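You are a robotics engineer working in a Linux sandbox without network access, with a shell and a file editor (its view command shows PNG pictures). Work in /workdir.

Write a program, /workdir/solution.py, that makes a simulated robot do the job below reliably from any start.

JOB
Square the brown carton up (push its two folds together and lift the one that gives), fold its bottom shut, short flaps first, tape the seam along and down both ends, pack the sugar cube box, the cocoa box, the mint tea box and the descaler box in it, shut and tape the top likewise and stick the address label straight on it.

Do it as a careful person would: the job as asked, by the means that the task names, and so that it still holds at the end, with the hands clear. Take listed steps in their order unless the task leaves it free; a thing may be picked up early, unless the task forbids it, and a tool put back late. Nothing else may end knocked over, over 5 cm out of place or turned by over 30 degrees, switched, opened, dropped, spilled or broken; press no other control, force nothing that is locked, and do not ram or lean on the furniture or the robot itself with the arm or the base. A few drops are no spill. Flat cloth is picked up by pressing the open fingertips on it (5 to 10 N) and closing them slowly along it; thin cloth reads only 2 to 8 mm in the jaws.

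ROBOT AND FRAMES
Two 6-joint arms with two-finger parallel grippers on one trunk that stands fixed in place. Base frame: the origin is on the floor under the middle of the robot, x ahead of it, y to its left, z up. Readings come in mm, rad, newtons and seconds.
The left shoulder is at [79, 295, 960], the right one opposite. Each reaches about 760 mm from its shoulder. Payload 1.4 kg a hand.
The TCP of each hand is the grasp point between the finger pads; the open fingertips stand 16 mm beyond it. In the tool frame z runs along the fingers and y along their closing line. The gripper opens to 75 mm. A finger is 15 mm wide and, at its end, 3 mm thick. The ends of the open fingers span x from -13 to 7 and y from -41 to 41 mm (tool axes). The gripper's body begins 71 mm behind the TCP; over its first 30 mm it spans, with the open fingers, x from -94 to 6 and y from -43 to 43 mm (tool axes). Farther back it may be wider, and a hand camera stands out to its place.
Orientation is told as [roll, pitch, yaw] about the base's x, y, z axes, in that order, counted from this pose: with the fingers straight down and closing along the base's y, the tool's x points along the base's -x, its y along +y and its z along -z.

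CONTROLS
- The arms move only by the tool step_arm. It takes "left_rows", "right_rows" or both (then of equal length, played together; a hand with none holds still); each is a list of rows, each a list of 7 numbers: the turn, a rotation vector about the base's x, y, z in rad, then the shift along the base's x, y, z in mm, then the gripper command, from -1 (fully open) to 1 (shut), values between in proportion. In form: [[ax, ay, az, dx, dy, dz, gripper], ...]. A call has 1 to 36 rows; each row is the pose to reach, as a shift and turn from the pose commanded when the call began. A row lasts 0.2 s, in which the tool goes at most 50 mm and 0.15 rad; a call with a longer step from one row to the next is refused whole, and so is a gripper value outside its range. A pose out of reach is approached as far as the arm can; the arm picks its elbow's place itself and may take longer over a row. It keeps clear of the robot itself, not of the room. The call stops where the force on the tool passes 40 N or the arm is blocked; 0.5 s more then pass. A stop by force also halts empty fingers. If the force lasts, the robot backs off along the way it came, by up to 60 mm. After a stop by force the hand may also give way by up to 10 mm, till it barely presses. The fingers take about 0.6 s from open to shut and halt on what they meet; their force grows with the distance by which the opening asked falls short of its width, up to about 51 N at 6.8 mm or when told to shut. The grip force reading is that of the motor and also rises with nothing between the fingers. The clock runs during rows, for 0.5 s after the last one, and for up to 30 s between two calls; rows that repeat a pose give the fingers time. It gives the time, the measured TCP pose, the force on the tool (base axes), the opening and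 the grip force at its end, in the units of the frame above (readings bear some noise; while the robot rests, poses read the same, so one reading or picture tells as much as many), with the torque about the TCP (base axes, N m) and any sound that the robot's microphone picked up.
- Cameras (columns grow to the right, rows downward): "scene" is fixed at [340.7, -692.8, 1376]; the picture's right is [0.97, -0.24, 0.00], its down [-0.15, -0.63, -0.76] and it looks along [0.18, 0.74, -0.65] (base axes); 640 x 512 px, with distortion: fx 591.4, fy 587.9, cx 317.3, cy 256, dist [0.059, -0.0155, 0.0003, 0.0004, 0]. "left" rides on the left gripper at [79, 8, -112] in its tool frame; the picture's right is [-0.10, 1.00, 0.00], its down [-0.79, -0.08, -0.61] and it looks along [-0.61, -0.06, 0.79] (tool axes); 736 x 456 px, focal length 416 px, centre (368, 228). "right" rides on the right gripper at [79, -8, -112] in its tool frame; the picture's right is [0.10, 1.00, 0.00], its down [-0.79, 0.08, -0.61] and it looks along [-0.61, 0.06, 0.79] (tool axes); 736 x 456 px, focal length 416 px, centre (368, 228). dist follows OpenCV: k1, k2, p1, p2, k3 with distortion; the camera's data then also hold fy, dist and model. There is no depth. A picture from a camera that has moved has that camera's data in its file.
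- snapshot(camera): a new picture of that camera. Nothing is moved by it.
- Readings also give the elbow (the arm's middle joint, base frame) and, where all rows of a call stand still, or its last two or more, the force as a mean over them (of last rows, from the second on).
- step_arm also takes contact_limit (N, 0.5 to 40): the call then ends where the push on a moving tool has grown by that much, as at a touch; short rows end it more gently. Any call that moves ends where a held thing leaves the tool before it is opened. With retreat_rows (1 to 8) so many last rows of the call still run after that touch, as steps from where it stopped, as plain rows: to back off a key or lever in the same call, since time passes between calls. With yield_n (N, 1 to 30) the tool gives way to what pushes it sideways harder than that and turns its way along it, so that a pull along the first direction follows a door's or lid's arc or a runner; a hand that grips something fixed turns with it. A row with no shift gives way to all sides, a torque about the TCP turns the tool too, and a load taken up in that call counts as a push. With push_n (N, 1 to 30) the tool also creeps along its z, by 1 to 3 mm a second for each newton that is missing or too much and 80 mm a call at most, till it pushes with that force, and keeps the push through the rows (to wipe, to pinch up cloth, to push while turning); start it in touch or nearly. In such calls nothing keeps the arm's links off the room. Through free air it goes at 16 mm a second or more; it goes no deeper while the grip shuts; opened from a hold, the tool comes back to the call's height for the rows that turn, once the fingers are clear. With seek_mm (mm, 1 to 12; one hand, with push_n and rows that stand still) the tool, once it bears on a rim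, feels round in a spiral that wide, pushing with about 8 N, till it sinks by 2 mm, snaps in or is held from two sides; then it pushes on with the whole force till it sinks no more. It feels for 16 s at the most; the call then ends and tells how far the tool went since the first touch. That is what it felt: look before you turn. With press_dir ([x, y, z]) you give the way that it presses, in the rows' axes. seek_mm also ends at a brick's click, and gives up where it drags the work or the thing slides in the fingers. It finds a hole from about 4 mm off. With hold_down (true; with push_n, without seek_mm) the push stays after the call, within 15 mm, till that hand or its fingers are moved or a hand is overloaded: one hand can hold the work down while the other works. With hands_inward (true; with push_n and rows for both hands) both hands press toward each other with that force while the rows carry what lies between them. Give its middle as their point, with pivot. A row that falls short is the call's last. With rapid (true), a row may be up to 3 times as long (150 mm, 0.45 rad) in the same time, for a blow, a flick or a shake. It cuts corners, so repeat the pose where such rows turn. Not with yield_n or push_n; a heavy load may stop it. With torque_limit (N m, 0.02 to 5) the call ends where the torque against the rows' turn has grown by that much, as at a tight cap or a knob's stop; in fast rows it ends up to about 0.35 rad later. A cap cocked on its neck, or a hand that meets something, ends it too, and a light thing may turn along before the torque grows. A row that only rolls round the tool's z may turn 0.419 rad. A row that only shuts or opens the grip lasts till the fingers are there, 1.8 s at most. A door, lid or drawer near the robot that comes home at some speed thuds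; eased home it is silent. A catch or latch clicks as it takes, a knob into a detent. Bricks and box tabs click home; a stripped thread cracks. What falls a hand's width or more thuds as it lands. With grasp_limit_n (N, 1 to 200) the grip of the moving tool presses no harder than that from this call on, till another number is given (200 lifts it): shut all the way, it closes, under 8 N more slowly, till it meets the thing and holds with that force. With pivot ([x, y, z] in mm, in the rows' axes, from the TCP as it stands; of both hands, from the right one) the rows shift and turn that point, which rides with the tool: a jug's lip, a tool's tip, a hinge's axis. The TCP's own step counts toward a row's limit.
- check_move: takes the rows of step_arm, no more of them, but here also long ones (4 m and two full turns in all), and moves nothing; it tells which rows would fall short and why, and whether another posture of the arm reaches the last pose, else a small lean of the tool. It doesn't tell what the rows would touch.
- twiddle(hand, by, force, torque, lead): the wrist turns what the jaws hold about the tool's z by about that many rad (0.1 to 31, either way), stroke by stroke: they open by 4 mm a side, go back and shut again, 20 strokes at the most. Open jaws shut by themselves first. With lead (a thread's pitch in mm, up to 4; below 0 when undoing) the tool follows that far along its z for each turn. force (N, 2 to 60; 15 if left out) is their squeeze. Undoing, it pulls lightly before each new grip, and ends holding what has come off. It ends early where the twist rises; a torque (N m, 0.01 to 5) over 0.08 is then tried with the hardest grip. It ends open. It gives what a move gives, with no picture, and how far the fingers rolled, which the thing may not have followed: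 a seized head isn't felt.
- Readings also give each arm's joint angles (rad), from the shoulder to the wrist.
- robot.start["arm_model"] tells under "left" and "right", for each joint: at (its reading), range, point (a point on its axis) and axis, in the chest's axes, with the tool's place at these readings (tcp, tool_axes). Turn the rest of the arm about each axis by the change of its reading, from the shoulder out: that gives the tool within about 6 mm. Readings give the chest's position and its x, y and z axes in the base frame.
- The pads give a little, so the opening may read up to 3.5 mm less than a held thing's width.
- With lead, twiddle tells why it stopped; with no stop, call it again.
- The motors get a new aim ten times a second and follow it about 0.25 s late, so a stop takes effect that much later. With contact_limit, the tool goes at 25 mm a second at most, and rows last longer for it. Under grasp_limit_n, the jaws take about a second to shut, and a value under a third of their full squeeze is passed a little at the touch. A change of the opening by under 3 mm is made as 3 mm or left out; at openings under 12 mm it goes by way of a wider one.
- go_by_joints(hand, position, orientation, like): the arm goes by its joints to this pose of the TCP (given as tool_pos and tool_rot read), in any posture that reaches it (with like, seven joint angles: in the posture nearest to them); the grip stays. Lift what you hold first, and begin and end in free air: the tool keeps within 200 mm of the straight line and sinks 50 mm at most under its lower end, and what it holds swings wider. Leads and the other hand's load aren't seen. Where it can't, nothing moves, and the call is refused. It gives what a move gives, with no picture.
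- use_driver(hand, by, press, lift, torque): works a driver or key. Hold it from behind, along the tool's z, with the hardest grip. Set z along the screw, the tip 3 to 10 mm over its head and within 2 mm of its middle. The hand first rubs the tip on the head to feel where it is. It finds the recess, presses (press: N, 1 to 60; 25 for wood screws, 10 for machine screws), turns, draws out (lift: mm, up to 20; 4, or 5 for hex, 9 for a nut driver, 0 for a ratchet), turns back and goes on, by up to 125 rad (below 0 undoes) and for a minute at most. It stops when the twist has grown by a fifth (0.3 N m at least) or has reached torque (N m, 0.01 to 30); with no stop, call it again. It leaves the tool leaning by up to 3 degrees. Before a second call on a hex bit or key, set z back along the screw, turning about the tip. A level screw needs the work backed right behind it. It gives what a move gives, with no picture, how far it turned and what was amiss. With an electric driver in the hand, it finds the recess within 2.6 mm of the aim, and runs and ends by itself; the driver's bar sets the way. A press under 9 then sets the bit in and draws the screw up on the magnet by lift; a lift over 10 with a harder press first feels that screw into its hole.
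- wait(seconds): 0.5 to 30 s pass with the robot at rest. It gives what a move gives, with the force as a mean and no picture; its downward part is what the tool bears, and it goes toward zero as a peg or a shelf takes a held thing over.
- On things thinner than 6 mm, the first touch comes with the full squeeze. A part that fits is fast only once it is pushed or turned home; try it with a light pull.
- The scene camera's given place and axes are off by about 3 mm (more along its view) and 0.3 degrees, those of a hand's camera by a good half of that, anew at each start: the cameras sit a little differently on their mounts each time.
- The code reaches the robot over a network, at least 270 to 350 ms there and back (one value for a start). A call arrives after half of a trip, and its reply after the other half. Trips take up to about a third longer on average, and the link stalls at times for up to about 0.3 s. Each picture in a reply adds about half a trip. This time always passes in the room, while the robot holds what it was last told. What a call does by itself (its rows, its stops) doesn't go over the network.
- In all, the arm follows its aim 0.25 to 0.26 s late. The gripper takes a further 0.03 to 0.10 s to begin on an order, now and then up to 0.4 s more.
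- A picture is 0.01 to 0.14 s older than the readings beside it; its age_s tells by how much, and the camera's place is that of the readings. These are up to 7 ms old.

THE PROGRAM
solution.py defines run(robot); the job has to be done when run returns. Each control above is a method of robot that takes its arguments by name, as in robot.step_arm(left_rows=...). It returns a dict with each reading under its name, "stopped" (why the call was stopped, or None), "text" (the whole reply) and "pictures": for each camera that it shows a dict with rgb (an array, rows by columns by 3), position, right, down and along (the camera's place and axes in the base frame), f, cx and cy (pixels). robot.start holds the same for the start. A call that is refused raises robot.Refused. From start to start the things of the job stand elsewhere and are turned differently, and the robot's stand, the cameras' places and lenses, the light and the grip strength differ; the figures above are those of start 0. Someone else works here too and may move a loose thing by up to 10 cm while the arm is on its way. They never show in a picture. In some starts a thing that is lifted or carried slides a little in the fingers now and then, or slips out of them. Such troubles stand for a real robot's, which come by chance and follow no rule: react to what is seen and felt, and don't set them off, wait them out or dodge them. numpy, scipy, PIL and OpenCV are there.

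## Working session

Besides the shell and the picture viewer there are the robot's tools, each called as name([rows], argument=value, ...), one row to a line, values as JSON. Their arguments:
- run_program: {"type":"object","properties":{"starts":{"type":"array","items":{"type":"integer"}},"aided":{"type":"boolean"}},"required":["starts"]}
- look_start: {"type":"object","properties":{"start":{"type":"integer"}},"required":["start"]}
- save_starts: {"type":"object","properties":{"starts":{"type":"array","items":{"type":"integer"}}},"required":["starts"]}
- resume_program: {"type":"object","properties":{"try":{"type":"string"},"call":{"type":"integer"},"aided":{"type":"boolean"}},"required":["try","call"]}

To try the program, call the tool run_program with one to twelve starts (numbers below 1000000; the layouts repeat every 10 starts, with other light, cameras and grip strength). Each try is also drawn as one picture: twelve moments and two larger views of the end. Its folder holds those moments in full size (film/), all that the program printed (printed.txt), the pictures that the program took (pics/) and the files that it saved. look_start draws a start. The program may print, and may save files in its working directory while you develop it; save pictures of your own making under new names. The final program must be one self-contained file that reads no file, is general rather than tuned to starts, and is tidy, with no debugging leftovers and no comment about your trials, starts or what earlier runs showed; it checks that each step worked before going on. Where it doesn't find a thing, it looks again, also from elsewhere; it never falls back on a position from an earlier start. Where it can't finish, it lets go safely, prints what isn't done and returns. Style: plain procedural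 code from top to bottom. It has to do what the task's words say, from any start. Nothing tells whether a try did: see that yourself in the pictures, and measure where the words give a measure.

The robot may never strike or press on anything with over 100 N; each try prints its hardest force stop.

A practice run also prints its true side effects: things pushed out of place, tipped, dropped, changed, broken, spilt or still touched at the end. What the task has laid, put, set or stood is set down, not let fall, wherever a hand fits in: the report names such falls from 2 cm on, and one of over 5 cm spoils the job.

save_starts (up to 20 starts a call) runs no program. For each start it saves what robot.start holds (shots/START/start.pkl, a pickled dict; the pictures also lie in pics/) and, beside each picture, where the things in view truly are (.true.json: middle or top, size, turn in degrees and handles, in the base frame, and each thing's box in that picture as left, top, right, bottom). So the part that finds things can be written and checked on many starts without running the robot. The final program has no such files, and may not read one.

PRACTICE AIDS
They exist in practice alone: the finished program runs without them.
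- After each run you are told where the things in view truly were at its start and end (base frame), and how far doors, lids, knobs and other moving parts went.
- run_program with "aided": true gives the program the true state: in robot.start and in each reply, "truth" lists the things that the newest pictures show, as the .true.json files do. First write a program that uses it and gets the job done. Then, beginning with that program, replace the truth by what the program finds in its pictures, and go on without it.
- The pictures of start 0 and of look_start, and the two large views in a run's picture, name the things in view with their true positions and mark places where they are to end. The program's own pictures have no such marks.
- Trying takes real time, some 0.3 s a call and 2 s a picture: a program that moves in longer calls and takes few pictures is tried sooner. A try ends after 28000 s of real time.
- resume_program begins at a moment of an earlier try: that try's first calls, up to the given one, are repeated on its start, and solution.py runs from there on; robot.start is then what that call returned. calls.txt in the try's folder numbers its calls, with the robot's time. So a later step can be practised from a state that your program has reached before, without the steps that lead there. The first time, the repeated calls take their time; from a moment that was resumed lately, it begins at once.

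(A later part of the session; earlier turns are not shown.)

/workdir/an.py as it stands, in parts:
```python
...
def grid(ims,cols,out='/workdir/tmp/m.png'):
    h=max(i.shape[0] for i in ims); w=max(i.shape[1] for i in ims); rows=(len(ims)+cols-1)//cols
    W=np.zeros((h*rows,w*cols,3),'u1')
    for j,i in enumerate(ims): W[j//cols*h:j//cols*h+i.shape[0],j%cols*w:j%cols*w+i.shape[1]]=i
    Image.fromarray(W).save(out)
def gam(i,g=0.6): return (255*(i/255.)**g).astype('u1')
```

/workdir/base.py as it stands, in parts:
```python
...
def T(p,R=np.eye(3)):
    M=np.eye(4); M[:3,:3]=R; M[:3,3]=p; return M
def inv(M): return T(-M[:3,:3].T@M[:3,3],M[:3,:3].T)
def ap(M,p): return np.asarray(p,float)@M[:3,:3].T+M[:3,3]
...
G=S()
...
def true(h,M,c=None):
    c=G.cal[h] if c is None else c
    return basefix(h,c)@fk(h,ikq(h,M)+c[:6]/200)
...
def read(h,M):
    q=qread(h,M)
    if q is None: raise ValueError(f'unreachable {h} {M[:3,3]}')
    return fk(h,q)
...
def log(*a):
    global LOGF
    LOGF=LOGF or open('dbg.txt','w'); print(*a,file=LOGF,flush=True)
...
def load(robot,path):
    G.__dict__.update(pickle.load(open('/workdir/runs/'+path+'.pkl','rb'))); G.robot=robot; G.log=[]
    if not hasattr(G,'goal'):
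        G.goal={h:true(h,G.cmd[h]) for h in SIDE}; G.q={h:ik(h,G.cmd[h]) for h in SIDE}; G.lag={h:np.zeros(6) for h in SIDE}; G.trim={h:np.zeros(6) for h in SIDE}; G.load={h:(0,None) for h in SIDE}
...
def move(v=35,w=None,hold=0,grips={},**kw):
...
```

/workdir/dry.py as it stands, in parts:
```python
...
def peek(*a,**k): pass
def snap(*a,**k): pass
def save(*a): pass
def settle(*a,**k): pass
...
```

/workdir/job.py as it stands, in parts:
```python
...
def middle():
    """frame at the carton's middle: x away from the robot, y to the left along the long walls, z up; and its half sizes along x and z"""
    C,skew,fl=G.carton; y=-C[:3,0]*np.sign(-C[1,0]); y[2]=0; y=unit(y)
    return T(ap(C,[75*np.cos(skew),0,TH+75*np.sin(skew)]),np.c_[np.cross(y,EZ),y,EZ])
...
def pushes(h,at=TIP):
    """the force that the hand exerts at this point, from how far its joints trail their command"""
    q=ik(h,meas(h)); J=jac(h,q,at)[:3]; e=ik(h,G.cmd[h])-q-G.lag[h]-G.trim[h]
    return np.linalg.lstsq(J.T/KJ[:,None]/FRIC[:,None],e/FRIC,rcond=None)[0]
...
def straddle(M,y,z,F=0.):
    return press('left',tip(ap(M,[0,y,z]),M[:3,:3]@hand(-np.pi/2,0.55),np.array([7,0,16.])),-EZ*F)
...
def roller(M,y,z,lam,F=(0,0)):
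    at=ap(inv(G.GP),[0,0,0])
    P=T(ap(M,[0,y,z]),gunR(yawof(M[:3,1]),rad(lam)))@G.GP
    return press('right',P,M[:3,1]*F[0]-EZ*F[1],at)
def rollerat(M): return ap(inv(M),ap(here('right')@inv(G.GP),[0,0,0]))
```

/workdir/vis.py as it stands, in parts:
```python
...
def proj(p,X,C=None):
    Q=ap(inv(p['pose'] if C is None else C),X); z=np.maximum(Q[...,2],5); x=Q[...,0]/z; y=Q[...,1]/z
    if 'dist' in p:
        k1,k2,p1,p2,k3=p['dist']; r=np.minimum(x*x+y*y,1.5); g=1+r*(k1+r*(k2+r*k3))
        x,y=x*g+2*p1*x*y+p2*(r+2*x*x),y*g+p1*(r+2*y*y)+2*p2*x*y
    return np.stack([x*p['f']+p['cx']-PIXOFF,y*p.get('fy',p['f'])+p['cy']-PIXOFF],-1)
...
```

```bash
cd /workdir && cat job.py exp.py; cat dry.py; cat last.sh pics.sh mk.sh an.py
```

```text
def hand(az,tilt,roll=0.): return Rz(az)@Ry(-tilt)@Rz(roll)@R0
def yawof(v): return np.arctan2(v[1],v[0])
def choose(h,make,options,need=0.12):
    best=None
    for o in options:
        Ms=make(o); m=min(room(h,M) for M in Ms)
        if m>=need: return Ms
        if best is None or m>best[0]: best=(m,Ms)
    log('LOW MARGIN',h,best[0]); return best[1]
def open_folds(goal):
    C=G.carton[0]; lean={}
    def finger(h,C,u,z,tilt,F=(0,0)):
        s=SIDE[h]; edge=np.array([-3,-s*3.3,16])
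        M=tip(ap(C,[u,0,z]),C[:3,:3]@Rz(np.pi/2)@Rx(-s*tilt)@Ry(-lean[h])@R0,edge)
        return press(h,M,C[:3,0]*F[0]*s-EZ*F[1],edge)
    def edge(h): return ap(inv(C),tipof(h,np.array([-3,-3.3*SIDE[h],16])))[::2]
    def span(): return np.linalg.norm(edge('left')-edge('right'))
    def leanfor(h,*pts):
        for lean[h] in np.arange(0,0.9,0.05):
            if min(room(h,finger(h,*p)) for p in pts)>0.15: break
        return lean[h]
    late=leanfor('right',(goal,130,150,0,(5,3)),(goal,200,150,0))
    leanfor('left',(C,-118,2,.3),(C,-118,90,.3),(goal,-107,2,.35),(goal,-135,60,.4)); early=leanfor('right',(C,268,3,.25),(C,268,90,.25))
    travel(left=finger('left',C,-115,90,.3),right=finger('right',C,265,90,.25),grips={'left':1,'right':1})
    move(left=finger('left',C,-115,14,.3),right=finger('right',C,265,14,.25),v=15); settle('left','right')
    zl=2+10*lean['left']
    move(left=finger('left',C,-112,zl,.3,(0,3)),right=finger('right',C,262,2+10*lean['right'],.25,(0,3)),v=4)
    floor=edge('right')[1]; log('table',edge('left'),edge('right'))
    zr=floor+6
    move(right=finger('right',C,262,zr,.25),v=4); settle('right',tol=0.7,n=4)
    def both(F,lift=0): return dict(left=finger('left',C,-105,zl,.3,(F,3)),right=finger('right',C,255-lift*lift/500,zr+lift,.25,(F,F*lift/360)))
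    move(**both(5),v=6); log('touch',edge('left'),edge('right'),span())
    move(**both(20),v=12,hold=1); before=span(); log('pushed',edge('left'),edge('right'),span())
    move(**both(20,20),v=5,hold=1); log('lift',edge('left'),edge('right'),span())
    move(**both(20,42),v=5,hold=1); log('lift',edge('left'),edge('right'),span())
    def arc(deg,F,t,tilt,low):
        lean['right']=early+(late-early)*t; a=rad(deg); D=interp(C,goal,t); p=np.array([107+150*np.cos(a),1+150*np.sin(a)-low]); d=unit(p+[105,0])
        return dict(left=finger('left',D,-105,zl,.3+0.1*t,(F*d[0]+2*(0<t),0)),right=finger('right',D,*p,tilt,F*d))
    for w in ((25,10,0,.2,0),(35,7,0,.1,0),(45,6,.3,0,2),(55,6,1,0,5),(70,5,1,0,10),(84,5,1,0,14)):
        move(**arc(*w),v=10,quiet=True); C0=C; C=interp(C,goal,w[2]); log(w[0],edge('left'),edge('right'),force('left'),force('right')); C=C0
    peek('held'); way=[arc(*w) for w in ((65,2,1,0,10),(50,1,1,0,8),(38,0,1,0,6),(32,0,1,0,3))]; U=goal[:3,0]
    move(**{h:[w[h] for w in way] for h in SIDE},v=12)
    move(left=[shift(aim('left'),-U*15+EZ*3),shift(aim('left'),-U*25+EZ*150)],right=[shift(aim('right'),U*15+EZ*5),shift(aim('right'),U*15+EZ*90)],v=15)
def overbend(amax):
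    C,skew,_=G.carton; U=C[:3,0]; W=C[:3,1]; az=yawof(W)
    L=[tip(ap(C,p),hand(az-0.3,0.85,-np.pi/2)) for p in((30,-165,55),(30,-135,14),(30,-112,8),(30,-112,3))]
    def arc(t):
        R=Rz(az)@Rx(0.1)@Ry(-t)@R0; out=[]
        for a in np.r_[skew-0.25,np.linspace(skew,amax,10)]:
            lip=np.clip(np.pi/2-a,0,0.3)/0.3; n=np.array([np.sin(a),0,-np.cos(a)]); e=np.array([np.cos(a),0,np.sin(a)])
            p=np.array([105,-15,TH])+(e*150+[6,0,-20])*lip+(e*128+n*6)*(1-lip)
            out.append((tip(ap(C,p),R),C[:3,:3]@-n*np.clip((a-skew)*5,0,4)))
        return out
    t=next(t for t in np.arange(0.1,0.9,0.05) if min(room('right',M) for M,F in arc(t))>0.12); A=arc(t)
    first=shift(A[1][0],U*20)
    travel(left=L[0],right=shift(first,EZ*60),grips={'left':1,'right':1}); move(left=L[1],right=first,v=12); settle('left')
    move(left=L[2:],v=6); move(left=press('left',L[3],-EZ*9),v=12,hold=2); log('pin',ap(inv(C),tipof('left')))
    way=[press('right',M,F) for M,F in A[1:]]
    move(right=way[:5],v=10,hold=1); peek('mid')
    move(right=way[5:],v=10,hold=2); peek('held'); wait(20); peek('held'); log('push',ap(inv(C),tipof('right')),ap(inv(C),tipof('left')))
    back=[M for M,F in A[:3:-1]]
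    move(right=back+[shift(back[-1],U*20+EZ*60)],v=12)
    move(left=[L[2],L[1],L[0]],v=12)

def middle():
    """frame at the carton's middle: x away from the robot, y to the left along the long walls, z up; and its half sizes along x and z"""
    C,skew,fl=G.carton; y=-C[:3,0]*np.sign(-C[1,0]); y[2]=0; y=unit(y)
    return T(ap(C,[75*np.cos(skew),0,TH+75*np.sin(skew)]),np.c_[np.cross(y,EZ),y,EZ])
def tumble(place,high,low,grab,F,w=36):
    M=middle(); N=T([place[0],place[1],750+high],Ry(np.pi/2))
    def held(h,M,t,out=0.,F=0.):
        s=SIDE[h]; a=psi+t*np.pi/2; beta=np.arcsin(min(np.sin(rad(24)),0.215/max(-np.cos(a),0.01)))
        R=M[:3,:3]@Ry(psi-np.pi)@Rx(-s*(np.pi/2-beta))@Rz(s*np.pi/2)@R0
        P=tip(ap(M,[grab[0],s*(108+out),grab[1]]),R,np.array([7,0,16.]))
        return press(h,P,-M[:3,1]*s*F) if F else P
    def carried(t):
        A=interp(M,N,t); a=t*np.pi/2
        A[2,3]=750+low*np.cos(a)+high*np.sin(a)+24; return A,t
    way=[(shift(M,EZ*24),0)]+[carried(t) for t in np.linspace(0.05,1,20)]+[(shift(N,-EZ*2),1)]; best=-9
    for psi in rad([80,85,90,95,100,105,110]):
        m=min(room(h,P) for h in SIDE for P in [held(h,*A,0,F) for A in way[::2]+way[-2:]]+[held(h,M,0,20),held(h,M,0),held(h,N,1,12)])
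        if m>best: best,keep=m,psi
    psi=keep; log('tumble',np.degrees(keep),best)
    travel(**{h:held(h,M,0,20) for h in SIDE},grips={h:gap(w) for h in SIDE})
    move(**{h:held(h,M,0,8) for h in SIDE},v=15); settle('left','right')
    move(**{h:held(h,M,0,0) for h in SIDE},v=4); move(**{h:held(h,M,0,0,F) for h in SIDE},v=8,hold=2); peek('clamped')
    for part in (way[:8],way[8:15],way[15:-1]):
        move(**{h:[held(h,*A,0,F) for A in part] for h in SIDE},v=10); peek()
    move(**{h:held(h,*way[-1],0,F) for h in SIDE},v=4,hold=2); peek('down')
    move(**{h:[held(h,*way[-1]),held(h,N,1,12),shift(held(h,N,1,15),EZ*20)] for h in SIDE},v=8)
def touch(p,n,R,w=0.):
    """hand pose whose fingertips, centred on p, just reach the plane through p with the outward normal n"""
    m=R.T@n
    return tip(p+n*(abs(m[0])*10+abs(m[1])*(w/2+3.3)),R)
def fold_short(amax):
    M=middle()
    def at(h,a,F=0.,off=0.,r=60):
        a=rad(a); s=SIDE[h]; e=np.array([0,-s*np.sin(a),np.cos(a)]); n=M[:3,:3]@[0,s*np.cos(a),np.sin(a)]
        R=M[:3,:3]@hand(-s*1.3,np.interp(a,[0,1.2,2.3,2.65],[1.05,0.8,0.5,0.3]))
        return press(h,touch(ap(M,[0,s*106.6,47]+e*r)+n*(1.6+off),n,R),-n*F)
    if G.carton[2][1]<0.5:
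        travel(**{h:at(h,0,0,25) for h in SIDE},grips={h:1 for h in SIDE})
        move(**{h:at(h,0,0,8) for h in SIDE},v=12); settle('left','right')
        move(**{h:[at(h,a,min(4,a/10)) for a in range(0,61,10)] for h in SIDE},v=10)
    move(**{h:[at(h,a,0.5+a/30) for a in np.linspace(70,amax,9)] for h in SIDE},v=10,hold=2); wait(6); peek('held')
    move(**{h:[at(h,amax-15,3.5),at(h,amax-30,2),at(h,0.6*amax),at(h,0.6*amax,0,30),shift(at(h,80,0,40),[0,SIDE[h]*30,50])] for h in SIDE},v=10); peek('rest')
def pushes(h,at=TIP):
    """the force that the hand exerts at this point, from how far its joints trail their command"""
    q=ik(h,meas(h)); J=jac(h,q,at)[:3]; e=ik(h,G.cmd[h])-q-G.lag[h]-G.trim[h]
    return np.linalg.lstsq(J.T/KJ[:,None]/FRIC[:,None],e/FRIC,rcond=None)[0]
def roll_flap(h,turn=None):
    M=middle(); s=SIDE[h]; N=M if turn is None else turn
    def at(M,a,back=0.,F=0.):
        a=rad(a); R=Ry(s*a)@hand(-s*np.pi/2,rad(70 if s>0 else 54),0 if s>0 else np.pi)
        P=M@T([-s*76.6,s*(88+back),50.5]+np.array([s*np.sin(a),0,np.cos(a)])*(48 if s>0 else 52),R)
        return press(h,P,-EZ*F) if F else P
    travel(**{h:at(M,0,50)},grips={h:gap(40)}); move(**{h:at(M,0,36)},v=12); settle(h); move(**{h:at(M,0)},v=10); settle(h)
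    grip(h,1,5); peek('pinch')
    for A in ((3,10,20,30),(40,50,60),(70,82)):
        move(**{h:[at(M,a,0,3) for a in A]},v=8,w=0.07,hold=1); peek('held %d'%A[-1])
    wait(3)
    move(**{h:[at(interp(M,N,t),a,0,F) for t,a,F in ((0,66,1.5),(0.5,60,0.7),(1,55,0.5),(1,46,0))]},v=8,w=0.06,hold=1); peek('back')
    grip(h,gap(16),4); move(**{h:at(N,46,42)},v=10); G.carton=(N@inv(M)@G.carton[0],)+G.carton[1:]; peek('rest')
GUNBALLS=np.array([(0,0,0,30),(-50,15,0,38),(-105,59,0,62),(-180,32,0,22),(-230,32,0,22),(-280,32,0,22)],float)
NATURAL=T([-196.5,32.5,-7],Ry(-rad(35))@R0); FLIPPED=T([-190,32.5,-7],R0@Rz(np.pi))
def gunpose():
    M,_=G.things['red tape gun']; return M@T([141.5,-51,0])
def take_gun(GP):
    M=gunpose()@GP
    travel(right=shift(M,EZ*70),grips={'right':gap(50)}); move(right=shift(M,EZ*12),v=15); settle('right'); move(right=M,v=5); settle('right')
    grip('right',1,5); G.GP=GP; G.load['right']=(4.5,ap(inv(GP),[-125,50,0])); G.bulk['right']=np.c_[ap(inv(GP),GUNBALLS[:,:3]),GUNBALLS[:,3]]
    move(right=shift(M,EZ*25),v=8); G.things.pop('red tape gun')
def lay_gun(P):
    M=P@G.GP; move(right=shift(M,EZ*25),v=12); settle('right'); move(right=shift(M,EZ*3),v=5)
    G.load['right']=(0,None); G.bulk['right']=None; move(right=M,v=4,hold=2); grip('right',gap(50),4); move(right=shift(M,EZ*70),v=15)
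    G.things['red tape gun']=(P@T([-141.5,51,0]),np.array([307,125,58.]))
def straddle(M,y,z,F=0.):
    return press('left',tip(ap(M,[0,y,z]),M[:3,:3]@hand(-np.pi/2,0.55),np.array([7,0,16.])),-EZ*F)
def hold_flaps(M,y):
    travel(left=straddle(M,y,118),grips={'left':gap(68)}); move(left=straddle(M,y,100),v=10); settle('left')
    way=[(88,1,66),(78,4,60),(68,7,52),(60,9,44),(54,11,38),(52,13,34)]
    for z,F,w in way:
        move(left=straddle(M,y,z,F),grips={'left':gap(w)},v=8,quiet=True); log(z,ap(inv(M),tipof('left',np.array([7,0,16.]))),pushes('left'),width('left'))
    peek('hold')
def roller(M,y,z,lam,F=(0,0)):
    at=ap(inv(G.GP),[0,0,0])
    P=T(ap(M,[0,y,z]),gunR(yawof(M[:3,1]),rad(lam)))@G.GP
    return press('right',P,M[:3,1]*F[0]-EZ*F[1],at)
def rollerat(M): return ap(inv(M),ap(here('right')@inv(G.GP),[0,0,0]))
def st(tag,M):
    log(tag,'roller',rollerat(M),pushes('right',ap(inv(G.GP),[0,0,0]))-[0,0,4.4],'left',ap(inv(M),tipof('left',np.array([7,0,16.]))),pushes('left'),G.last['stopped'])
def run(robot):
    load(robot,'051_start2/st_hold'); M=middle()
    move(right=roller(M,-128,5,0),v=10,quiet=True); settle('right',at=ap(inv(G.GP),[0,0,0])); st('near',M)
    for F in (0,1,2,3): move(right=roller(M,-120,5,0,(F,0)),v=3,hold=2,quiet=True); st('touch',M)
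    move(right=roller(M,-119,30,0,(3,0)),v=5,hold=1,quiet=True); st('up',M)
    move(right=roller(M,-119,52,0,(2,0)),v=5,hold=1,quiet=True); st('up',M)
    move(right=roller(M,-116,64,0,(1,0)),v=5,hold=1,quiet=True); st('up',M); snap('left')
    move(right=roller(M,-105,68,0,(1,0)),v=5,hold=1,quiet=True); st('corner',M); snap('left')
    move(right=roller(M,-90,63,0,(1,0)),v=5,hold=1,quiet=True); st('top',M)
    move(right=roller(M,-80,62,0,(1,3)),v=5,hold=1,quiet=True); st('top',M)
    move(right=roller(M,-35,62,0,(1,3)),v=5,hold=1,quiet=True); st('top',M); peek(); say('gun'); snap('left'); tell(); save('t1')
import os,sys,re
os.makedirs('/workdir/tmp/dry',exist_ok=True); src=open('/workdir/solution.py').read(); os.chdir('/workdir/tmp/dry')
exec(src)
class Mock:
    def __init__(s): s.start={}; s.P=None
    def reply(s):
        r={'text':'clock','stopped':None,'clock':0}
        for h in SIDE:
            M=s.P[h]; r.update({h+'_tool_pos':M[:3,3].copy(),h+'_tool_rot':rpy(M[:3,:3]),h+'_wrist_force':[0,0,0],h+'_gripper_width':(1-G.grip[h])*37.5,h+'_grasp_force':0})
        return r
    def step_arm(s,left_rows=None,right_rows=None,**k):
        s.P=dict(G.cmd)
        for h,rows in (('left',left_rows),('right',right_rows)):
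            if rows:
                for x in rows:
                    s.P[h]=T(G.cmd[h][:3,3]+x[3:6],rv(x[:3])@G.cmd[h][:3,:3]); m=margin(h,s.P[h])
                    if m<s.worst[0]: s.worst=(m,h,G.n,ik(h,s.P[h]))
        return s.reply()
    def wait(s,seconds): return s.reply()
    def go_by_joints(s,hand,position,orientation): s.P[hand]=T(position,Rof(orientation)); return s.reply()
def peek(*a,**k): pass
def snap(*a,**k): pass
def save(*a): pass
def settle(*a,**k): pass
m=Mock(); m.worst=(9,)
run(m); print('dry ok, calls',G.n,'worst',m.worst); os.system('grep MARGIN dbg.txt | head -5')
D=$(ls -dt runs/*/ | head -1); echo $D; cut -c1-${1:-260} $D/dbg.txt
D=$(ls -dt runs/*/ | head -1); python3 mont.py tmp/m.png ${1:-3} ${2:-0.8} $D/pics/*.png
cat base.py vis.py aid.py job.py exp.py > solution.py
exec(open('/workdir/base.py').read()); exec(open('/workdir/vis.py').read())
from PIL import Image
def L(run): return pickle.load(open(f'/workdir/runs/{run}/log.pkl','rb'))
def grid(ims,cols,out='/workdir/tmp/m.png'):
    h=max(i.shape[0] for i in ims); w=max(i.shape[1] for i in ims); rows=(len(ims)+cols-1)//cols
    W=np.zeros((h*rows,w*cols,3),'u1')
    for j,i in enumerate(ims): W[j//cols*h:j//cols*h+i.shape[0],j%cols*w:j%cols*w+i.shape[1]]=i
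    Image.fromarray(W).save(out)
def gam(i,g=0.6): return (255*(i/255.)**g).astype('u1')
```

View /workdir/start0/pics/000_scene.png

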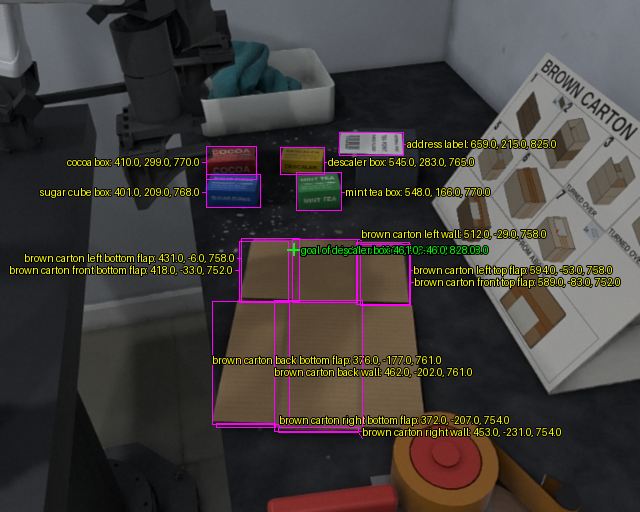

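```bash
cd /workdir && cat runs/053_start2/dbg.txt | cut -c1-400; ls runs/053_start2 runs/053_start2/pics; python3 -c "
import json
t=json.load(open('shots/2/pics/000_scene.true.json'))
for x in t['things']: print(x)
" | cut -c1-900
```

```text
   settled 2 ('right', array([0.8, 0.1, 0.4]))
near roller [   0.7 -128.2    5.4] [ 0.2 -0.5 -0.1] left [-3.2 28.3 46.1] [ -0.1   0.1 -10.9] None
touch roller [   1.9 -120.7    5.9] [-0.1 -0.7  0.1] left [-3.2 28.3 46.1] [ -0.1   0.1 -10.9] None
touch roller [   0.4 -118.7    5. ] [-0.2  0.2  0.1] left [-3.2 28.3 46.1] [ -0.1   0.1 -10.9] None
touch roller [  -0.  -118.1    5. ] [-0.3  1.3 -0.2] left [-3.2 28.3 46.1] [ -0.1   0.1 -10.9] None
touch roller [  -0.2 -117.3    5. ] [-1.1  2.   0.1] left [-3.3 28.3 46.1] [ -0.1   0.2 -10.9] None
#220 t=493.8 R [ 500.1 -158.8 1091.3] e=[  8.  -17.4  -0. ] r=[-3.2 -2.2 -3.6] F=[ 1.5 -3.  -7.1] w=21.9/54.0; ['heard: rip']
up roller [  -2.2 -117.4   25.4] [-1.3  1.9  0.6] left [-3.2 28.4 46.1] [ -0.1   0.1 -10.9] None
up roller [  -1.7 -117.9   48.5] [-1.1  0.9  0.8] left [-3.2 28.4 46.1] [ -0.1   0.1 -10.9] None
up roller [  -0.2 -110.    62.4] [-1.5 -1.   1.4] left [-3.3 28.3 46.1] [ -0.1   0.2 -10.9] None
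corner roller [ -0.5 -97.3  66.1] [-1.  -0.9  1. ] left [-3.3 28.3 46.1] [ -0.1   0.2 -10.9] None
top roller [ -0.3 -81.1  64.6] [ 0.3 -0.3 -0. ] left [-3.3 28.3 46.1] [ -0.1   0.2 -10.9] None
#227 t=504.4 R [ 483.8 -120.8 1126.9] e=[ 5.  -1.4 31.5] r=[ 2.1 -5.7 -0.8] F=[-1.3 -0.5 -1.6] w=21.9/54.2; ['heard: snap, rip']
top roller [  0.7 -74.7  61.1] [-1.  -0.8 -2.2] left [-3.3 28.3 46.1] [ -0.1   0.2 -10.9] None
#228 t=507.2 R [ 462.9  -79.2 1127.3] e=[ 2.8 -0.  31.5] r=[ 2.9 -5.1 -0.6] F=[-0.9 -0.4 -3. ] w=21.9/54.1; ['heard: rip']
top roller [ -1.1 -28.   61.6] [-0.8 -0.9 -2.1] left [-3.3 28.4 46.1] [ -0.1   0.2 -10.9] None
   TRUE  mid [430.1 -24.3 876.4] u [ 42.1 -90.7  -0.3] w [  -0.3    0.2 -100. ] skew 87 flaps [90. 97. 90. 97.  0. -0.  1. -0.] 9 0.7
   TRUE red tape gun=[467.0, -100.0, 1081.0],y126.0,t90
   T {'name': 'red tape gun', 'centre': [467.0, -100.0, 1081.0], 'size': [307.0, 125.0, 58.0], 'yaw': 126.0, 'tilt': 90, 'foot_top_z': [926.0, 1236.0], 'handles': [[461.0, -86.0, 1175.0]]}
runs/053_start2:
calls.txt
dbg.txt
film
film.png
pics
printed.txt
solution.py
st_t1.pkl

runs/053_start2/pics:
267_scene.json
267_scene.png
278_left.json
278_left.png
280_left.json
280_left.png
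285_scene.json
285_scene.png
286_left.json
286_left.png
{'name': 'brown carton', 'centre': [455.0, 44.0, 752.0], 'size': [210.0, 101.0, 4.0], 'yaw': -90.0, 'tilt': 0, 'foot_top_z': [750.0, 753.0]}
{'name': 'sugar cube box', 'centre': [360.0, 244.0, 768.0], 'size': [88.0, 52.0, 36.0], 'yaw': 0.0, 'tilt': 0, 'foot_top_z': [750.0, 786.0], 'box': [109, 190, 148, 238]}
{'name': 'brown carton inside', 'top': [410.0, 44.0, 828.0], 'size': [198.0, 138.0], 'yaw': -90.0}
{'name': 'cocoa box', 'centre': [360.0, 344.0, 770.0], 'size': [90.0, 50.0, 40.0], 'yaw': 0.0, 'tilt': 0, 'foot_top_z': [750.0, 790.0], 'box': [104, 183, 122, 195]}
{'name': 'mint tea box', 'centre': [485.0, 244.0, 770.0], 'size': [75.0, 54.0, 40.0], 'yaw': 0.0, 'tilt': 0, 'foot_top_z': [750.0, 790.0], 'box': [155, 162, 215, 214]}
{'name': 'descaler box', 'centre': [485.0, 344.0, 765.0], 'size': [80.0, 46.0, 30.0], 'yaw': 0.0, 'tilt': 0, 'foot_top_z': [750.0, 780.0], 'box': [141, 137, 188, 180]}
{'name': 'address label', 'centre': [614.0, 269.0, 825.0], 'size': [76.0, 114.0, 0.0], 'yaw': -90.0, 'tilt': 0, 'foot_top_z': [824.0, 826.0], 'box': [203, 104, 285, 149]}
{'name': 'brown carton front bottom flap', 'centre': [366.0, 44.0, 752.0], 'handles': [[336.0, 78.0, 752.0]], 'moves': 'turns', 'axis': [0.0, 1.0, 0.0], 'pivot': [404.0, 44.0, 752.0], 'now': 0.0, 'shut_open': [90.0, 0.0], 'box': [120, 270, 212, 368]}
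{'name': 'brown carton left bottom flap', 'centre': [370.0, 74.0, 758.0], 'handles': [[340.0, 50.0, 759.0]], 'moves': 'turns', 'axis': [0.0, -1.0, 0.03], 'pivot': [408.0, 74.0, 758.0], 'now': 0.0, 'shut_open': [90.0, 0.0], 'box': [122, 247, 215, 332]}
{'name': 'brown carton back bottom flap', 'centre': [366.0, -106.0, 761.0], 'handles': [[336.0, -140.0, 761.0]], 'moves': 'turns', 'axis': [0.0, -1.0, 0.0], 'pivot': [404.0, -106.0, 761.0], 'now': 0.0, 'shut_open': [90.0, 0.0], 'box': [162, 310, 294, 454]}
{'name': 'brown carton right bottom flap', 'centre': [370.0, -136.0, 754.0], 'handles': [[340.0, -112.0, 754.0]], 'moves': 'turns', 'axis': [0.0, 1.0, -0.03], 'pivot': [408.0, -136.0, 754.0], 'now': -0.0, 'shut_open': [90.0, 0.0], 'box': [242, 421, 295, 454]}
{'name': 'brown carton left wall', 'centre': [455.0, 74.0, 758.0], 'moves': 'turns', 'axis': [-1.0, 0.0, 0.0], 'pivot': [455.0, -1.0, 759.0], 'now': 2.0, 'shut_open': [90.0, 0.0], 'box': [168, 222, 273, 307]}
{'name': 'brown carton back wall', 'centre': [455.0, -106.0, 761.0], 'moves': 'turns', 'axis': [-1.0, 0.0, 0.0], 'pivot': [455.0, -211.0, 759.0], 'now': 178.0, 'shut_open': [90.0, 0.0], 'box': [212, 278, 365, 423]}
{'name': 'brown carton right wall', 'centre': [455.0, -136.0, 754.0], 'moves': 'turns', 'axis': [-1.0, 0.0, 0.0], 'pivot': [455.0, -61.0, 753.0], 'now': 2.0, 'shut_open': [90.0, 0.0], 'box': [298, 384, 362, 422]}
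{'name': 'brown carton left top flap', 'centre': [540.0, 74.0, 758.0], 'handles': [[570.0, 74.0, 758.0]], 'moves': 'turns', 'axis': [0.0, 1.0, -0.03], 'pivot': [502.0, 74.0, 758.0], 'now': 0.0, 'shut_open': [90.0, 0.0], 'box': [224, 205, 316, 278]}
{'name': 'brown carton front top flap', 'centre': [544.0, 44.0, 752.0], 'handles': [[574.0, 44.0, 752.0]], 'moves': 'turns', 'axis': [0.0, -1.0, 0.0], 'pivot': [506.0, 44.0, 752.0], 'now': 0.0, 'shut_open': [90.0, 0.0], 'box': [268, 207, 317, 278]}
```

```bash
cd /workdir && cat > exp.py <<'EOF'
def st(tag,M):
    log(tag,'roller',rollerat(M),pushes('right',ap(inv(G.GP),[0,0,0]))-[0,0,4.4],G.last['stopped'])
def run(robot):
    load(robot,'051_start2/st_hold'); M=middle(); at=ap(inv(G.GP),[0,0,0])
    move(right=roller(M,-128,0,0),v=10,quiet=True); settle('right',at=at); st('near',M)
    for F in (0,2,5): move(right=roller(M,-119,0,0,(F,0)),v=4,hold=2,quiet=True); st('touch',M)
    for z in (15,30,42,48,52,55,58): move(right=roller(M,-119,z,0,(5,0)),v=4,hold=1,quiet=True); st('up %d'%z,M)
    snap('scene')
    move(right=roller(M,-100,62,0,(1,2)),v=5,hold=1,quiet=True); st('top',M)
    move(right=roller(M,-100,62,0,(1,5)),v=5,hold=1,quiet=True); st('top',M); snap('scene')
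    move(right=roller(M,-70,62,0,(1,5)),v=5,hold=1,quiet=True); st('top',M)
    move(right=roller(M,-35,62,0,(1,5)),v=5,hold=1,quiet=True); st('top',M); snap('scene'); save('t1')
    move(right=roller(M,-35,62,0,(1,0)),v=5,hold=1,quiet=True); st('light',M)
    move(right=roller(M,-35,75,0,(1,0)),v=5,hold=1,quiet=True); st('lift',M)
    move(right=roller(M,-35,95,0,(1,0)),v=5,hold=1,quiet=True); st('lift',M); snap('scene'); snap('left')
    move(right=roller(M,-35,125,0,(1,0)),v=5,hold=1,quiet=True); st('lift',M); snap('scene'); snap('left')
EOF
cat > zoom.py <<'EOF'
import sys,glob,json,os,numpy as np,cv2
from PIL import Image
# zoom.py x y z half cols [run]: crops of the scene pictures round a point; hand pictures whole
exec(open('/workdir/an.py').read())
P=np.array([float(a) for a in sys.argv[1:4]]); half=int(sys.argv[4]); cols=int(sys.argv[5])
D=sys.argv[6] if len(sys.argv)>6 else sorted(glob.glob('runs/*/'),key=os.path.getmtime)[-1]
ims=[]
for f in sorted(glob.glob(D+'/pics/*.png'))[1:]:
    im=np.array(Image.open(f).convert('RGB')); j=json.load(open(f[:-4]+'.json'))
    if 'scene' in f:
        p=dict(j); p['pose']=T(j['position'],np.c_[j['right'],j['down'],j['along']]); u=proj(p,P[None])[0]
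        im=cv2.resize(cv2.getRectSubPix(im,(2*half,2*half),(float(u[0]),float(u[1]))),(456,456),interpolation=cv2.INTER_CUBIC)
    else: im=im[:,140:596]
    ims.append(gam(im,0.7))
grid(ims,cols)
EOF
sh mk.sh; python3 dry.py; cat runs/053_start2/pics/285_scene.json | cut -c1-600
```

```text
dry ok, calls 231 worst (0.7594049725096261, 'right', 215, array([ 0.3, -0.1,  2.3, -0.7,  1.3,  0.1]))
{"position": [196.9, -556.8, 1465.8], "right": [0.8256, -0.5643, 0.0], "down": [-0.4064, -0.5946, -0.6938], "along": [0.3915, 0.5728, -0.7202], "f": 658.5, "cx": 317.3, "cy": 256.0, "fy": 654.7, "dist": [0.059, -0.0155, 0.0003, 0.0004, 0], "model": "radial", "age_s": 0.021}
```

resume_program(try="051_start2", call=212, aided=true)

```text
start 2: the program ran to its end; ended at 522 s after 27 calls; force stops 0; side effects: parcel back bottom is still touched; parcel front bottom is still touched; parcel gun is still touched; picture: runs/054_start2/film.png
truly, at the start (base frame, mm): brown carton middle [455.0, 44.0, 752.0], turned -90.0 degrees; sugar cube box middle [360.0, 244.0, 768.0], turned 0.0 degrees; brown carton inside top [410.0, 44.0, 828.0], turned -90.0 degrees; cocoa box middle [360.0, 344.0, 770.0], turned 0.0 degrees; mint tea box middle [485.0, 244.0, 770.0], turned 0.0 degrees; descaler box middle [485.0, 344.0, 765.0], turned 0.0 degrees; address label middle [614.0, 269.0, 825.0], turned -90.0 degrees; brown carton front bottom flap middle [366.0, 44.0, 752.0], turned to 0.0 degrees (shut 90.0, open 0.0); brown carton left bottom flap middle [370.0, 74.0, 758.0], turned to 0.0 degrees (shut 90.0, open 0.0); brown carton back bottom flap middle [366.0, -106.0, 761.0], turned to 0.0 degrees (shut 90.0, open 0.0); brown carton right bottom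 flap middle [370.0, -136.0, 754.0], turned to -0.0 degrees (shut 90.0, open 0.0); brown carton left wall middle [455.0, 74.0, 758.0], turned to 2.0 degrees (shut 90.0, open 0.0); brown carton back wall middle [455.0, -106.0, 761.0], turned to 178.0 degrees (shut 90.0, open 0.0); brown carton right wall middle [455.0, -136.0, 754.0], turned to 2.0 degrees (shut 90.0, open 0.0); brown carton left top flap middle [540.0, 74.0, 758.0], turned to 0.0 degrees (shut 90.0, open 0.0); brown carton front top flap middle [544.0, 44.0, 752.0], turned to 0.0 degrees (shut 90.0, open 0.0)
truly, at the end (base frame, mm): brown carton middle [358.0, -52.0, 876.0], turned -65.0 degrees; sugar cube box middle [360.0, 244.0, 768.0], turned 0.0 degrees; brown carton inside top [428.0, -20.0, 921.0], turned -65.0 degrees; cocoa box middle [360.0, 344.0, 770.0], turned 0.0 degrees; descaler box middle [485.0, 344.0, 765.0], turned 0.0 degrees; brown carton front bottom flap middle [393.0, -36.0, 927.0], turned to 90.5 degrees (shut 90.0, open 0.0); brown carton left bottom flap middle [399.0, 39.0, 919.0], turned to 96.8 degrees (shut 90.0, open 0.0); brown carton back bottom flap middle [466.0, -10.0, 927.0], turned to 90.5 degrees (shut 90.0, open 0.0); red tape gun middle [468.0, -98.0, 1144.0], turned 84.0 degrees; brown carton right bottom flap middle [459.0, -85.0, 918.0], turned to 97.1 degrees (shut 90.0, open 0.0); brown carton back wall middle [501.0, 6.0, 876.0], turned to 92.6 degrees (shut 90.0, open 0.0); brown carton right wall middle [474.0, -120.0, 876.0], turned to 87.5 degrees (shut 90.0, open 0.0); brown carton front top flap middle [359.0, -52.0, 788.0], turned to 0.4 degrees (shut 90.0, open 0.0); brown carton right top flap middle [474.0, -120.0, 792.0], turned to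 -0.0 degrees (shut 90.0, open 0.0); label feeder middle [640.0, 269.0, 787.0], turned -90.0 degrees; carton leaflet middle [790.0, -61.0, 883.0], turned -90.0 degrees
truly, parts that move: brown carton front bottom flap turns from 90 (shut) to 0 (open) degrees: 0 at the start, 0 to 90.5 on the way, 90.5 at the end; brown carton left bottom flap turns from 90 (shut) to 0 (open) degrees: 0 at the start, 0 to 96.8 on the way, 96.8 at the end; brown carton back bottom flap turns from 90 (shut) to 0 (open) degrees: 0 at the start, 0 to 90.5 on the way, 90.5 at the end; brown carton right bottom flap turns from 90 (shut) to 0 (open) degrees: -0 at the start, -0 to 97.2 on the way, 97.1 at the end; brown carton left wall turns from 90 (shut) to 0 (open) degrees: 2 at the start, 2 to 2 on the way, 2 at the end; brown carton back wall turns from 90 (shut) to 0 (open) degrees: 178 at the start, 92.6 to 178 on the way, 92.6 at the end; brown carton right wall turns from 90 (shut) to 0 (open) degrees: 2 at the start, 2 to 87.5 on the way, 87.5 at the end; brown carton left top flap turns from 90 (shut) to 0 (open) degrees: 0 at the start, 0 to 0 on the way, 0 at the end
SAVED t1 call 231
```

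```bash
cd /workdir && sh last.sh; python3 zoom.py 460 -90 920 80 4
```

```text
runs/054_start2/
   settled 1 ('right', array([-0.8,  0.4, -0.7]))
near roller [  -0.6 -127.2   -0.7] [ 0.2 -0.6  0.7] None
touch roller [   0.5 -120.2   -0.5] [-0.  -0.6  0.7] None
touch roller [  -0.7 -118.    -1.7] [-1.1  1.   0.8] None
touch roller [  -1.  -115.8   -1.7] [-2.7  3.4  1.3] None
#218 t=491.4 R [ 499.4 -157.6 1073.1] e=[ 13.7 -27.4  -0.1] r=[-5.5 -3.5 -6. ] F=[ 2.  -4.3 -6.7] w=21.9/53.9; ['heard: rip']
up 15 roller [  -4.6 -115.3    7.4] [-2.6  3.4  1.6] None
#219 t=493.2 R [ 499.7 -157.6 1087.5] e=[ 13.9 -27.4  -0.8] r=[-5.6 -3.3 -6. ] F=[ 2.7 -3.7 -7.3] w=21.9/54.3; ['heard: rip']
up 30 roller [  -5.  -115.2   21.9] [-2.2  3.6  1.3] None
#220 t=495.0 R [ 499.3 -157.4 1098.8] e=[ 13.4 -27.2  -1.6] r=[-5.6 -3.2 -6. ] F=[ 1.9 -5.6 -7.5] w=21.9/54.0; ['heard: rip']
up 42 roller [  -5.3 -114.8   33.2] [-2.7  3.3  1.9] None
up 48 roller [  -5.7 -115.    38.3] [-2.8  3.3  2. ] None
up 52 roller [  -5.9 -114.7   43.4] [-2.5  3.4  1.8] None
up 55 roller [  -5.9 -114.9   45.9] [-2.5  3.4  1.8] None
up 58 roller [  -5.6 -114.9   49.1] [-2.2  3.6  1.5] None
#226 t=503.1 R [ 494.3 -148.  1122.2] e=[  6.  -11.3  16.3] r=[-1.4 -4.3 -2.8] F=[ 2.9 -1.9 -2.8] w=21.9/54.2; ['heard: rip']
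top roller [  -2.8 -111.2   55.3] [-1.8  0.8 -0.2] None
top roller [ -32.3 -113.9   18.1] [-1.2  1.7  0.5] None
top roller [ -33.4 -112.6   15.6] [-1.6  4.1 -0.1] None
top roller [ -36.9 -106.4   15.3] [-3.7  6.3  0.8] None
#232 t=514.4 R [ 478.9 -122.4 1113.1] e=[ 16.4 -45.6 -15.6] r=[-10.9  -0.9  -9.8] F=[ 2.3 -8.1 -6.5] w=22.2/54.5; ['heard: rip']
light roller [ -13.9 -105.    44.7] [-1.5  7.4  0.3] None
#233 t=516.0 R [ 462.8  -80.9 1143.3] e=[ 0.3 -4.1  1.6] r=[-0.3 -0.4 -1.4] F=[ 0.7 -0.4 -6.3] w=21.9/54.1; ['heard: rip']
lift roller [ -0.3 -29.4  77.5] [-0.4 -0.3  0.5] None
lift roller [  0.5 -27.5  95.5] [-1.3 -1.1  1.4] None
#237 t=521.1 R [ 462.9  -78.9 1192.3] e=[ 0.4 -2.1  0.7] r=[ 0.3 -0.4 -0.9] F=[-2.3 -0.9 -6.3] w=21.9/54.1; ['heard: snap']
lift roller [  1.1 -25.9 126.8] [-1.3 -1.3  1.3] None
```

View /workdir/tmp/m.png

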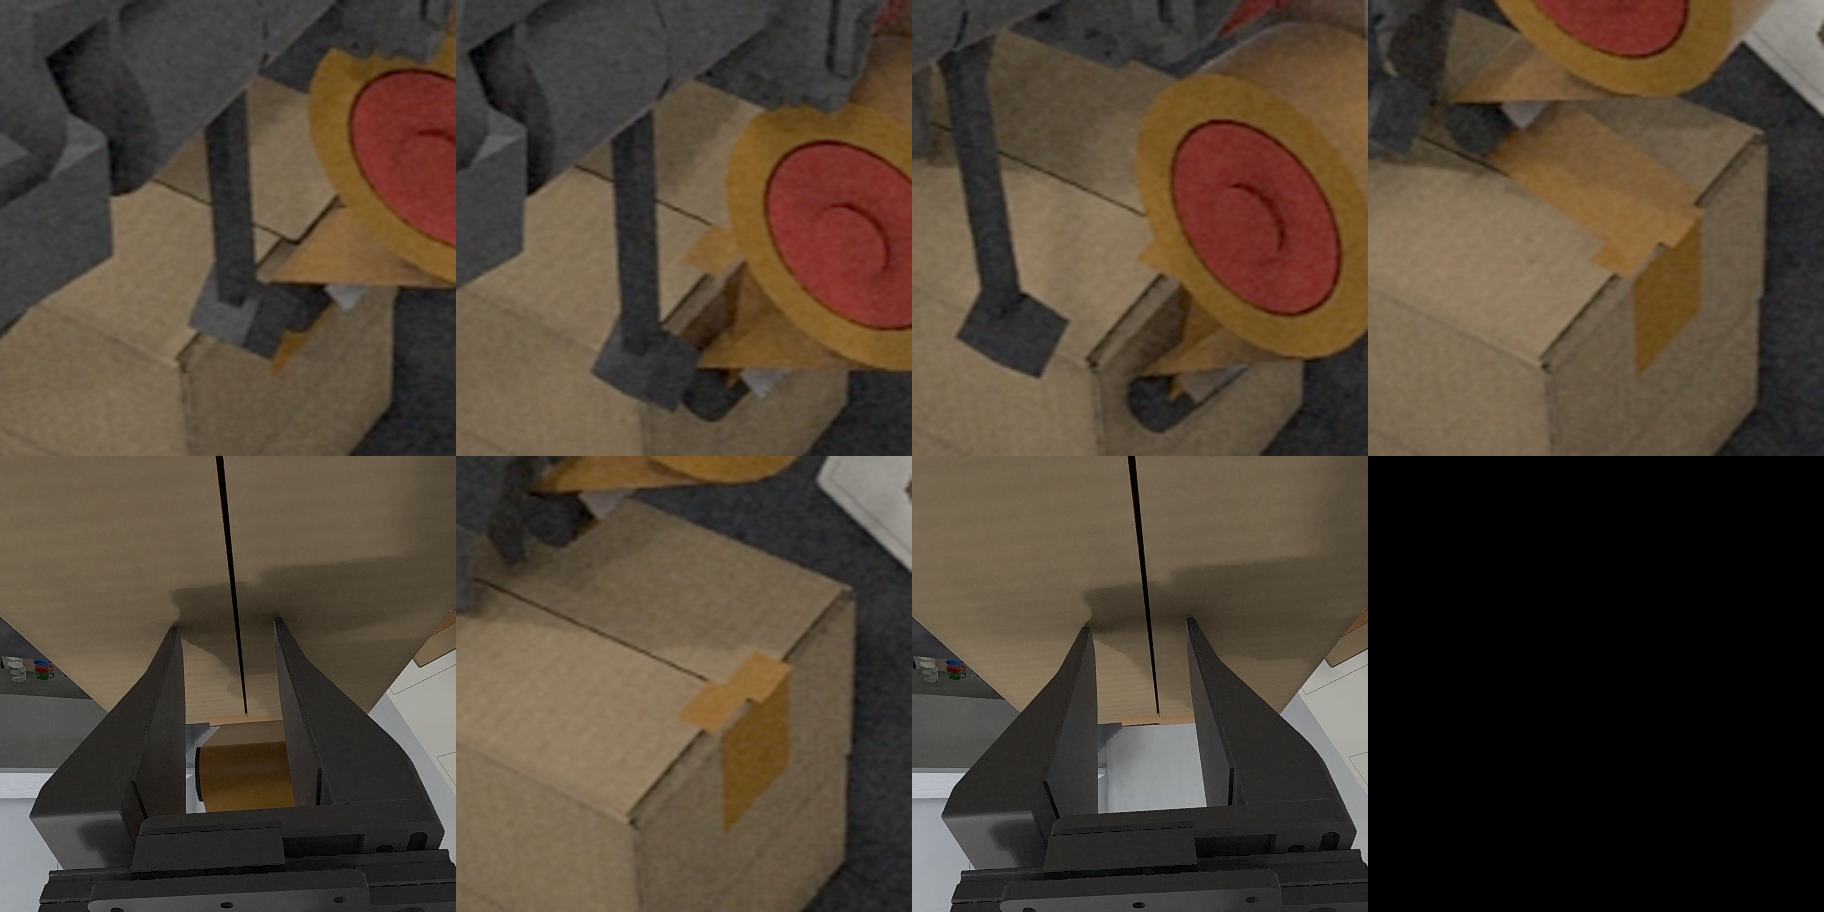

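```bash
cd /workdir && cat > exp.py <<'EOF'
def st(tag,M):
    log(tag,'roller',rollerat(M),pushes('right',ap(inv(G.GP),[0,0,0]))-[0,0,4.4],G.last['stopped'])
def run(robot):
    load(robot,'051_start2/st_hold'); M=middle(); at=ap(inv(G.GP),[0,0,0]); N=4
    move(right=roller(M,-128,0,0),v=10,quiet=True); settle('right',at=at); st('near',M)
    move(right=[roller(M,-119,0,0),roller(M,-119,0,0,(N,0))],v=4,hold=2,quiet=True); st('touch',M)
    move(right=roller(M,-119,38,0,(N,-1)),v=4,hold=1,quiet=True); st('up',M)
    corner=np.array([rollerat(M)[1]+13,48.5])
    for k in range(14):
        p=rollerat(M)[1:]; d=p-corner; a=np.clip(np.arctan2(d[1],-d[0])+0.1,0,np.pi/2)
        if d[0]>10: break
        t=np.array([np.sin(a),np.cos(a)]); n=np.array([-np.cos(a),np.sin(a)]); F=-3.3*n+1.5*t
        move(right=roller(M,*(p+5*t),0,(F[0],-F[1])),v=8,hold=1,quiet=True); st('corner %.0f'%np.degrees(a),M)
    top=rollerat(M)[2]; snap('scene')
    move(right=roller(M,-70,top,0,(1.5,N)),v=5,hold=1,quiet=True); st('top',M)
    move(right=roller(M,-35,top,0,(1.5,N)),v=5,hold=1,quiet=True); st('top',M); peek(); save('t1')
    move(left=straddle(M,85,50,10),v=6); peek()
    move(right=roller(M,25,top,0,(1.5,N)),v=5,hold=1,quiet=True); st('top',M); snap('scene'); save('t2')
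    move(left=[straddle(M,85,52),straddle(M,95,75),straddle(M,200,120)],v=12); peek()
    move(right=roller(M,90,top,0,(1.5,N)),v=5,hold=1,quiet=True); st('top',M); peek(); snap('left'); save('t3')
EOF
sh mk.sh; python3 dry.py
```

```text
dry ok, calls 223 worst (0.5392749793763851, 'left', 221, array([ 0.3, -0.1,  1.8,  1. ,  1.2, -0.7]))
```

resume_program(try="051_start2", call=212, aided=true)

```text
start 2: the program ran to its end; ended at 516 s after 19 calls; force stops 0; side effects: parcel gun is still touched; picture: runs/055_start2/film.png
truly, at the start (base frame, mm): brown carton middle [455.0, 44.0, 752.0], turned -90.0 degrees; sugar cube box middle [360.0, 244.0, 768.0], turned 0.0 degrees; brown carton inside top [410.0, 44.0, 828.0], turned -90.0 degrees; cocoa box middle [360.0, 344.0, 770.0], turned 0.0 degrees; mint tea box middle [485.0, 244.0, 770.0], turned 0.0 degrees; descaler box middle [485.0, 344.0, 765.0], turned 0.0 degrees; address label middle [614.0, 269.0, 825.0], turned -90.0 degrees; brown carton front bottom flap middle [366.0, 44.0, 752.0], turned to 0.0 degrees (shut 90.0, open 0.0); brown carton left bottom flap middle [370.0, 74.0, 758.0], turned to 0.0 degrees (shut 90.0, open 0.0); brown carton back bottom flap middle [366.0, -106.0, 761.0], turned to 0.0 degrees (shut 90.0, open 0.0); brown carton right bottom flap middle [370.0, -136.0, 754.0], turned to -0.0 degrees (shut 90.0, open 0.0); brown carton left wall middle [455.0, 74.0, 758.0], turned to 2.0 degrees (shut 90.0, open 0.0); brown carton back wall middle [455.0, -106.0, 761.0], turned to 178.0 degrees (shut 90.0, open 0.0); brown carton right wall middle [455.0, -136.0, 754.0], turned to 2.0 degrees (shut 90.0, open 0.0); brown carton left top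 flap middle [540.0, 74.0, 758.0], turned to 0.0 degrees (shut 90.0, open 0.0); brown carton front top flap middle [544.0, 44.0, 752.0], turned to 0.0 degrees (shut 90.0, open 0.0)
truly, at the end (base frame, mm): brown carton middle [343.0, -22.0, 876.0], turned -68.0 degrees; sugar cube box middle [360.0, 244.0, 768.0], turned 0.0 degrees; brown carton inside top [414.0, 7.0, 921.0], turned -68.0 degrees; cocoa box middle [360.0, 344.0, 770.0], turned 0.0 degrees; descaler box middle [485.0, 344.0, 765.0], turned 0.0 degrees; address label middle [614.0, 269.0, 825.0], turned -90.0 degrees; red tape gun middle [413.0, 16.0, 1080.0], turned 125.0 degrees; brown carton left bottom flap middle [388.0, 67.0, 919.0], turned to 96.8 degrees (shut 90.0, open 0.0); brown carton left wall middle [376.0, 103.0, 876.0], turned to 87.4 degrees (shut 90.0, open 0.0); brown carton front bottom flap middle [379.0, -8.0, 927.0], turned to 90.4 degrees (shut 90.0, open 0.0); brown carton back bottom flap middle [453.0, 15.0, 927.0], turned to 90.5 degrees (shut 90.0, open 0.0); brown carton right bottom flap middle [443.0, -60.0, 918.0], turned to 97.1 degrees (shut 90.0, open 0.0); brown carton back wall middle [488.0, 30.0, 876.0], turned to 92.6 degrees (shut 90.0, open 0.0); brown carton right wall middle [456.0, -95.0, 876.0], turned to 87.4 degrees (shut 90.0, open 0.0); brown carton front top flap middle [344.0, -22.0, 788.0], turned to 0.5 degrees (shut 90.0, open 0.0); brown carton right top flap middle [456.0, -95.0, 792.0], turned to -0.0 degrees (shut 90.0, open 0.0)
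truly, parts that move: brown carton front bottom flap turns from 90 (shut) to 0 (open) degrees: 0 at the start, 0 to 90.5 on the way, 90.4 at the end; brown carton left bottom flap turns from 90 (shut) to 0 (open) degrees: 0 at the start, 0 to 96.8 on the way, 96.8 at the end; brown carton back bottom flap turns from 90 (shut) to 0 (open) degrees: 0 at the start, 0 to 90.5 on the way, 90.5 at the end; brown carton right bottom flap turns from 90 (shut) to 0 (open) degrees: -0 at the start, -0 to 97.2 on the way, 97.1 at the end; brown carton left wall turns from 90 (shut) to 0 (open) degrees: 2 at the start, 2 to 87.4 on the way, 87.4 at the end; brown carton back wall turns from 90 (shut) to 0 (open) degrees: 178 at the start, 92.6 to 178 on the way, 92.6 at the end; brown carton right wall turns from 90 (shut) to 0 (open) degrees: 2 at the start, 2 to 87.4 on the way, 87.4 at the end; brown carton left top flap turns from 90 (shut) to 0 (open) degrees: 0 at the start, 0 to 0 on the way, 0 at the end
SAVED t1 call 222
SAVED t2 call 226
SAVED t3 call 231
```

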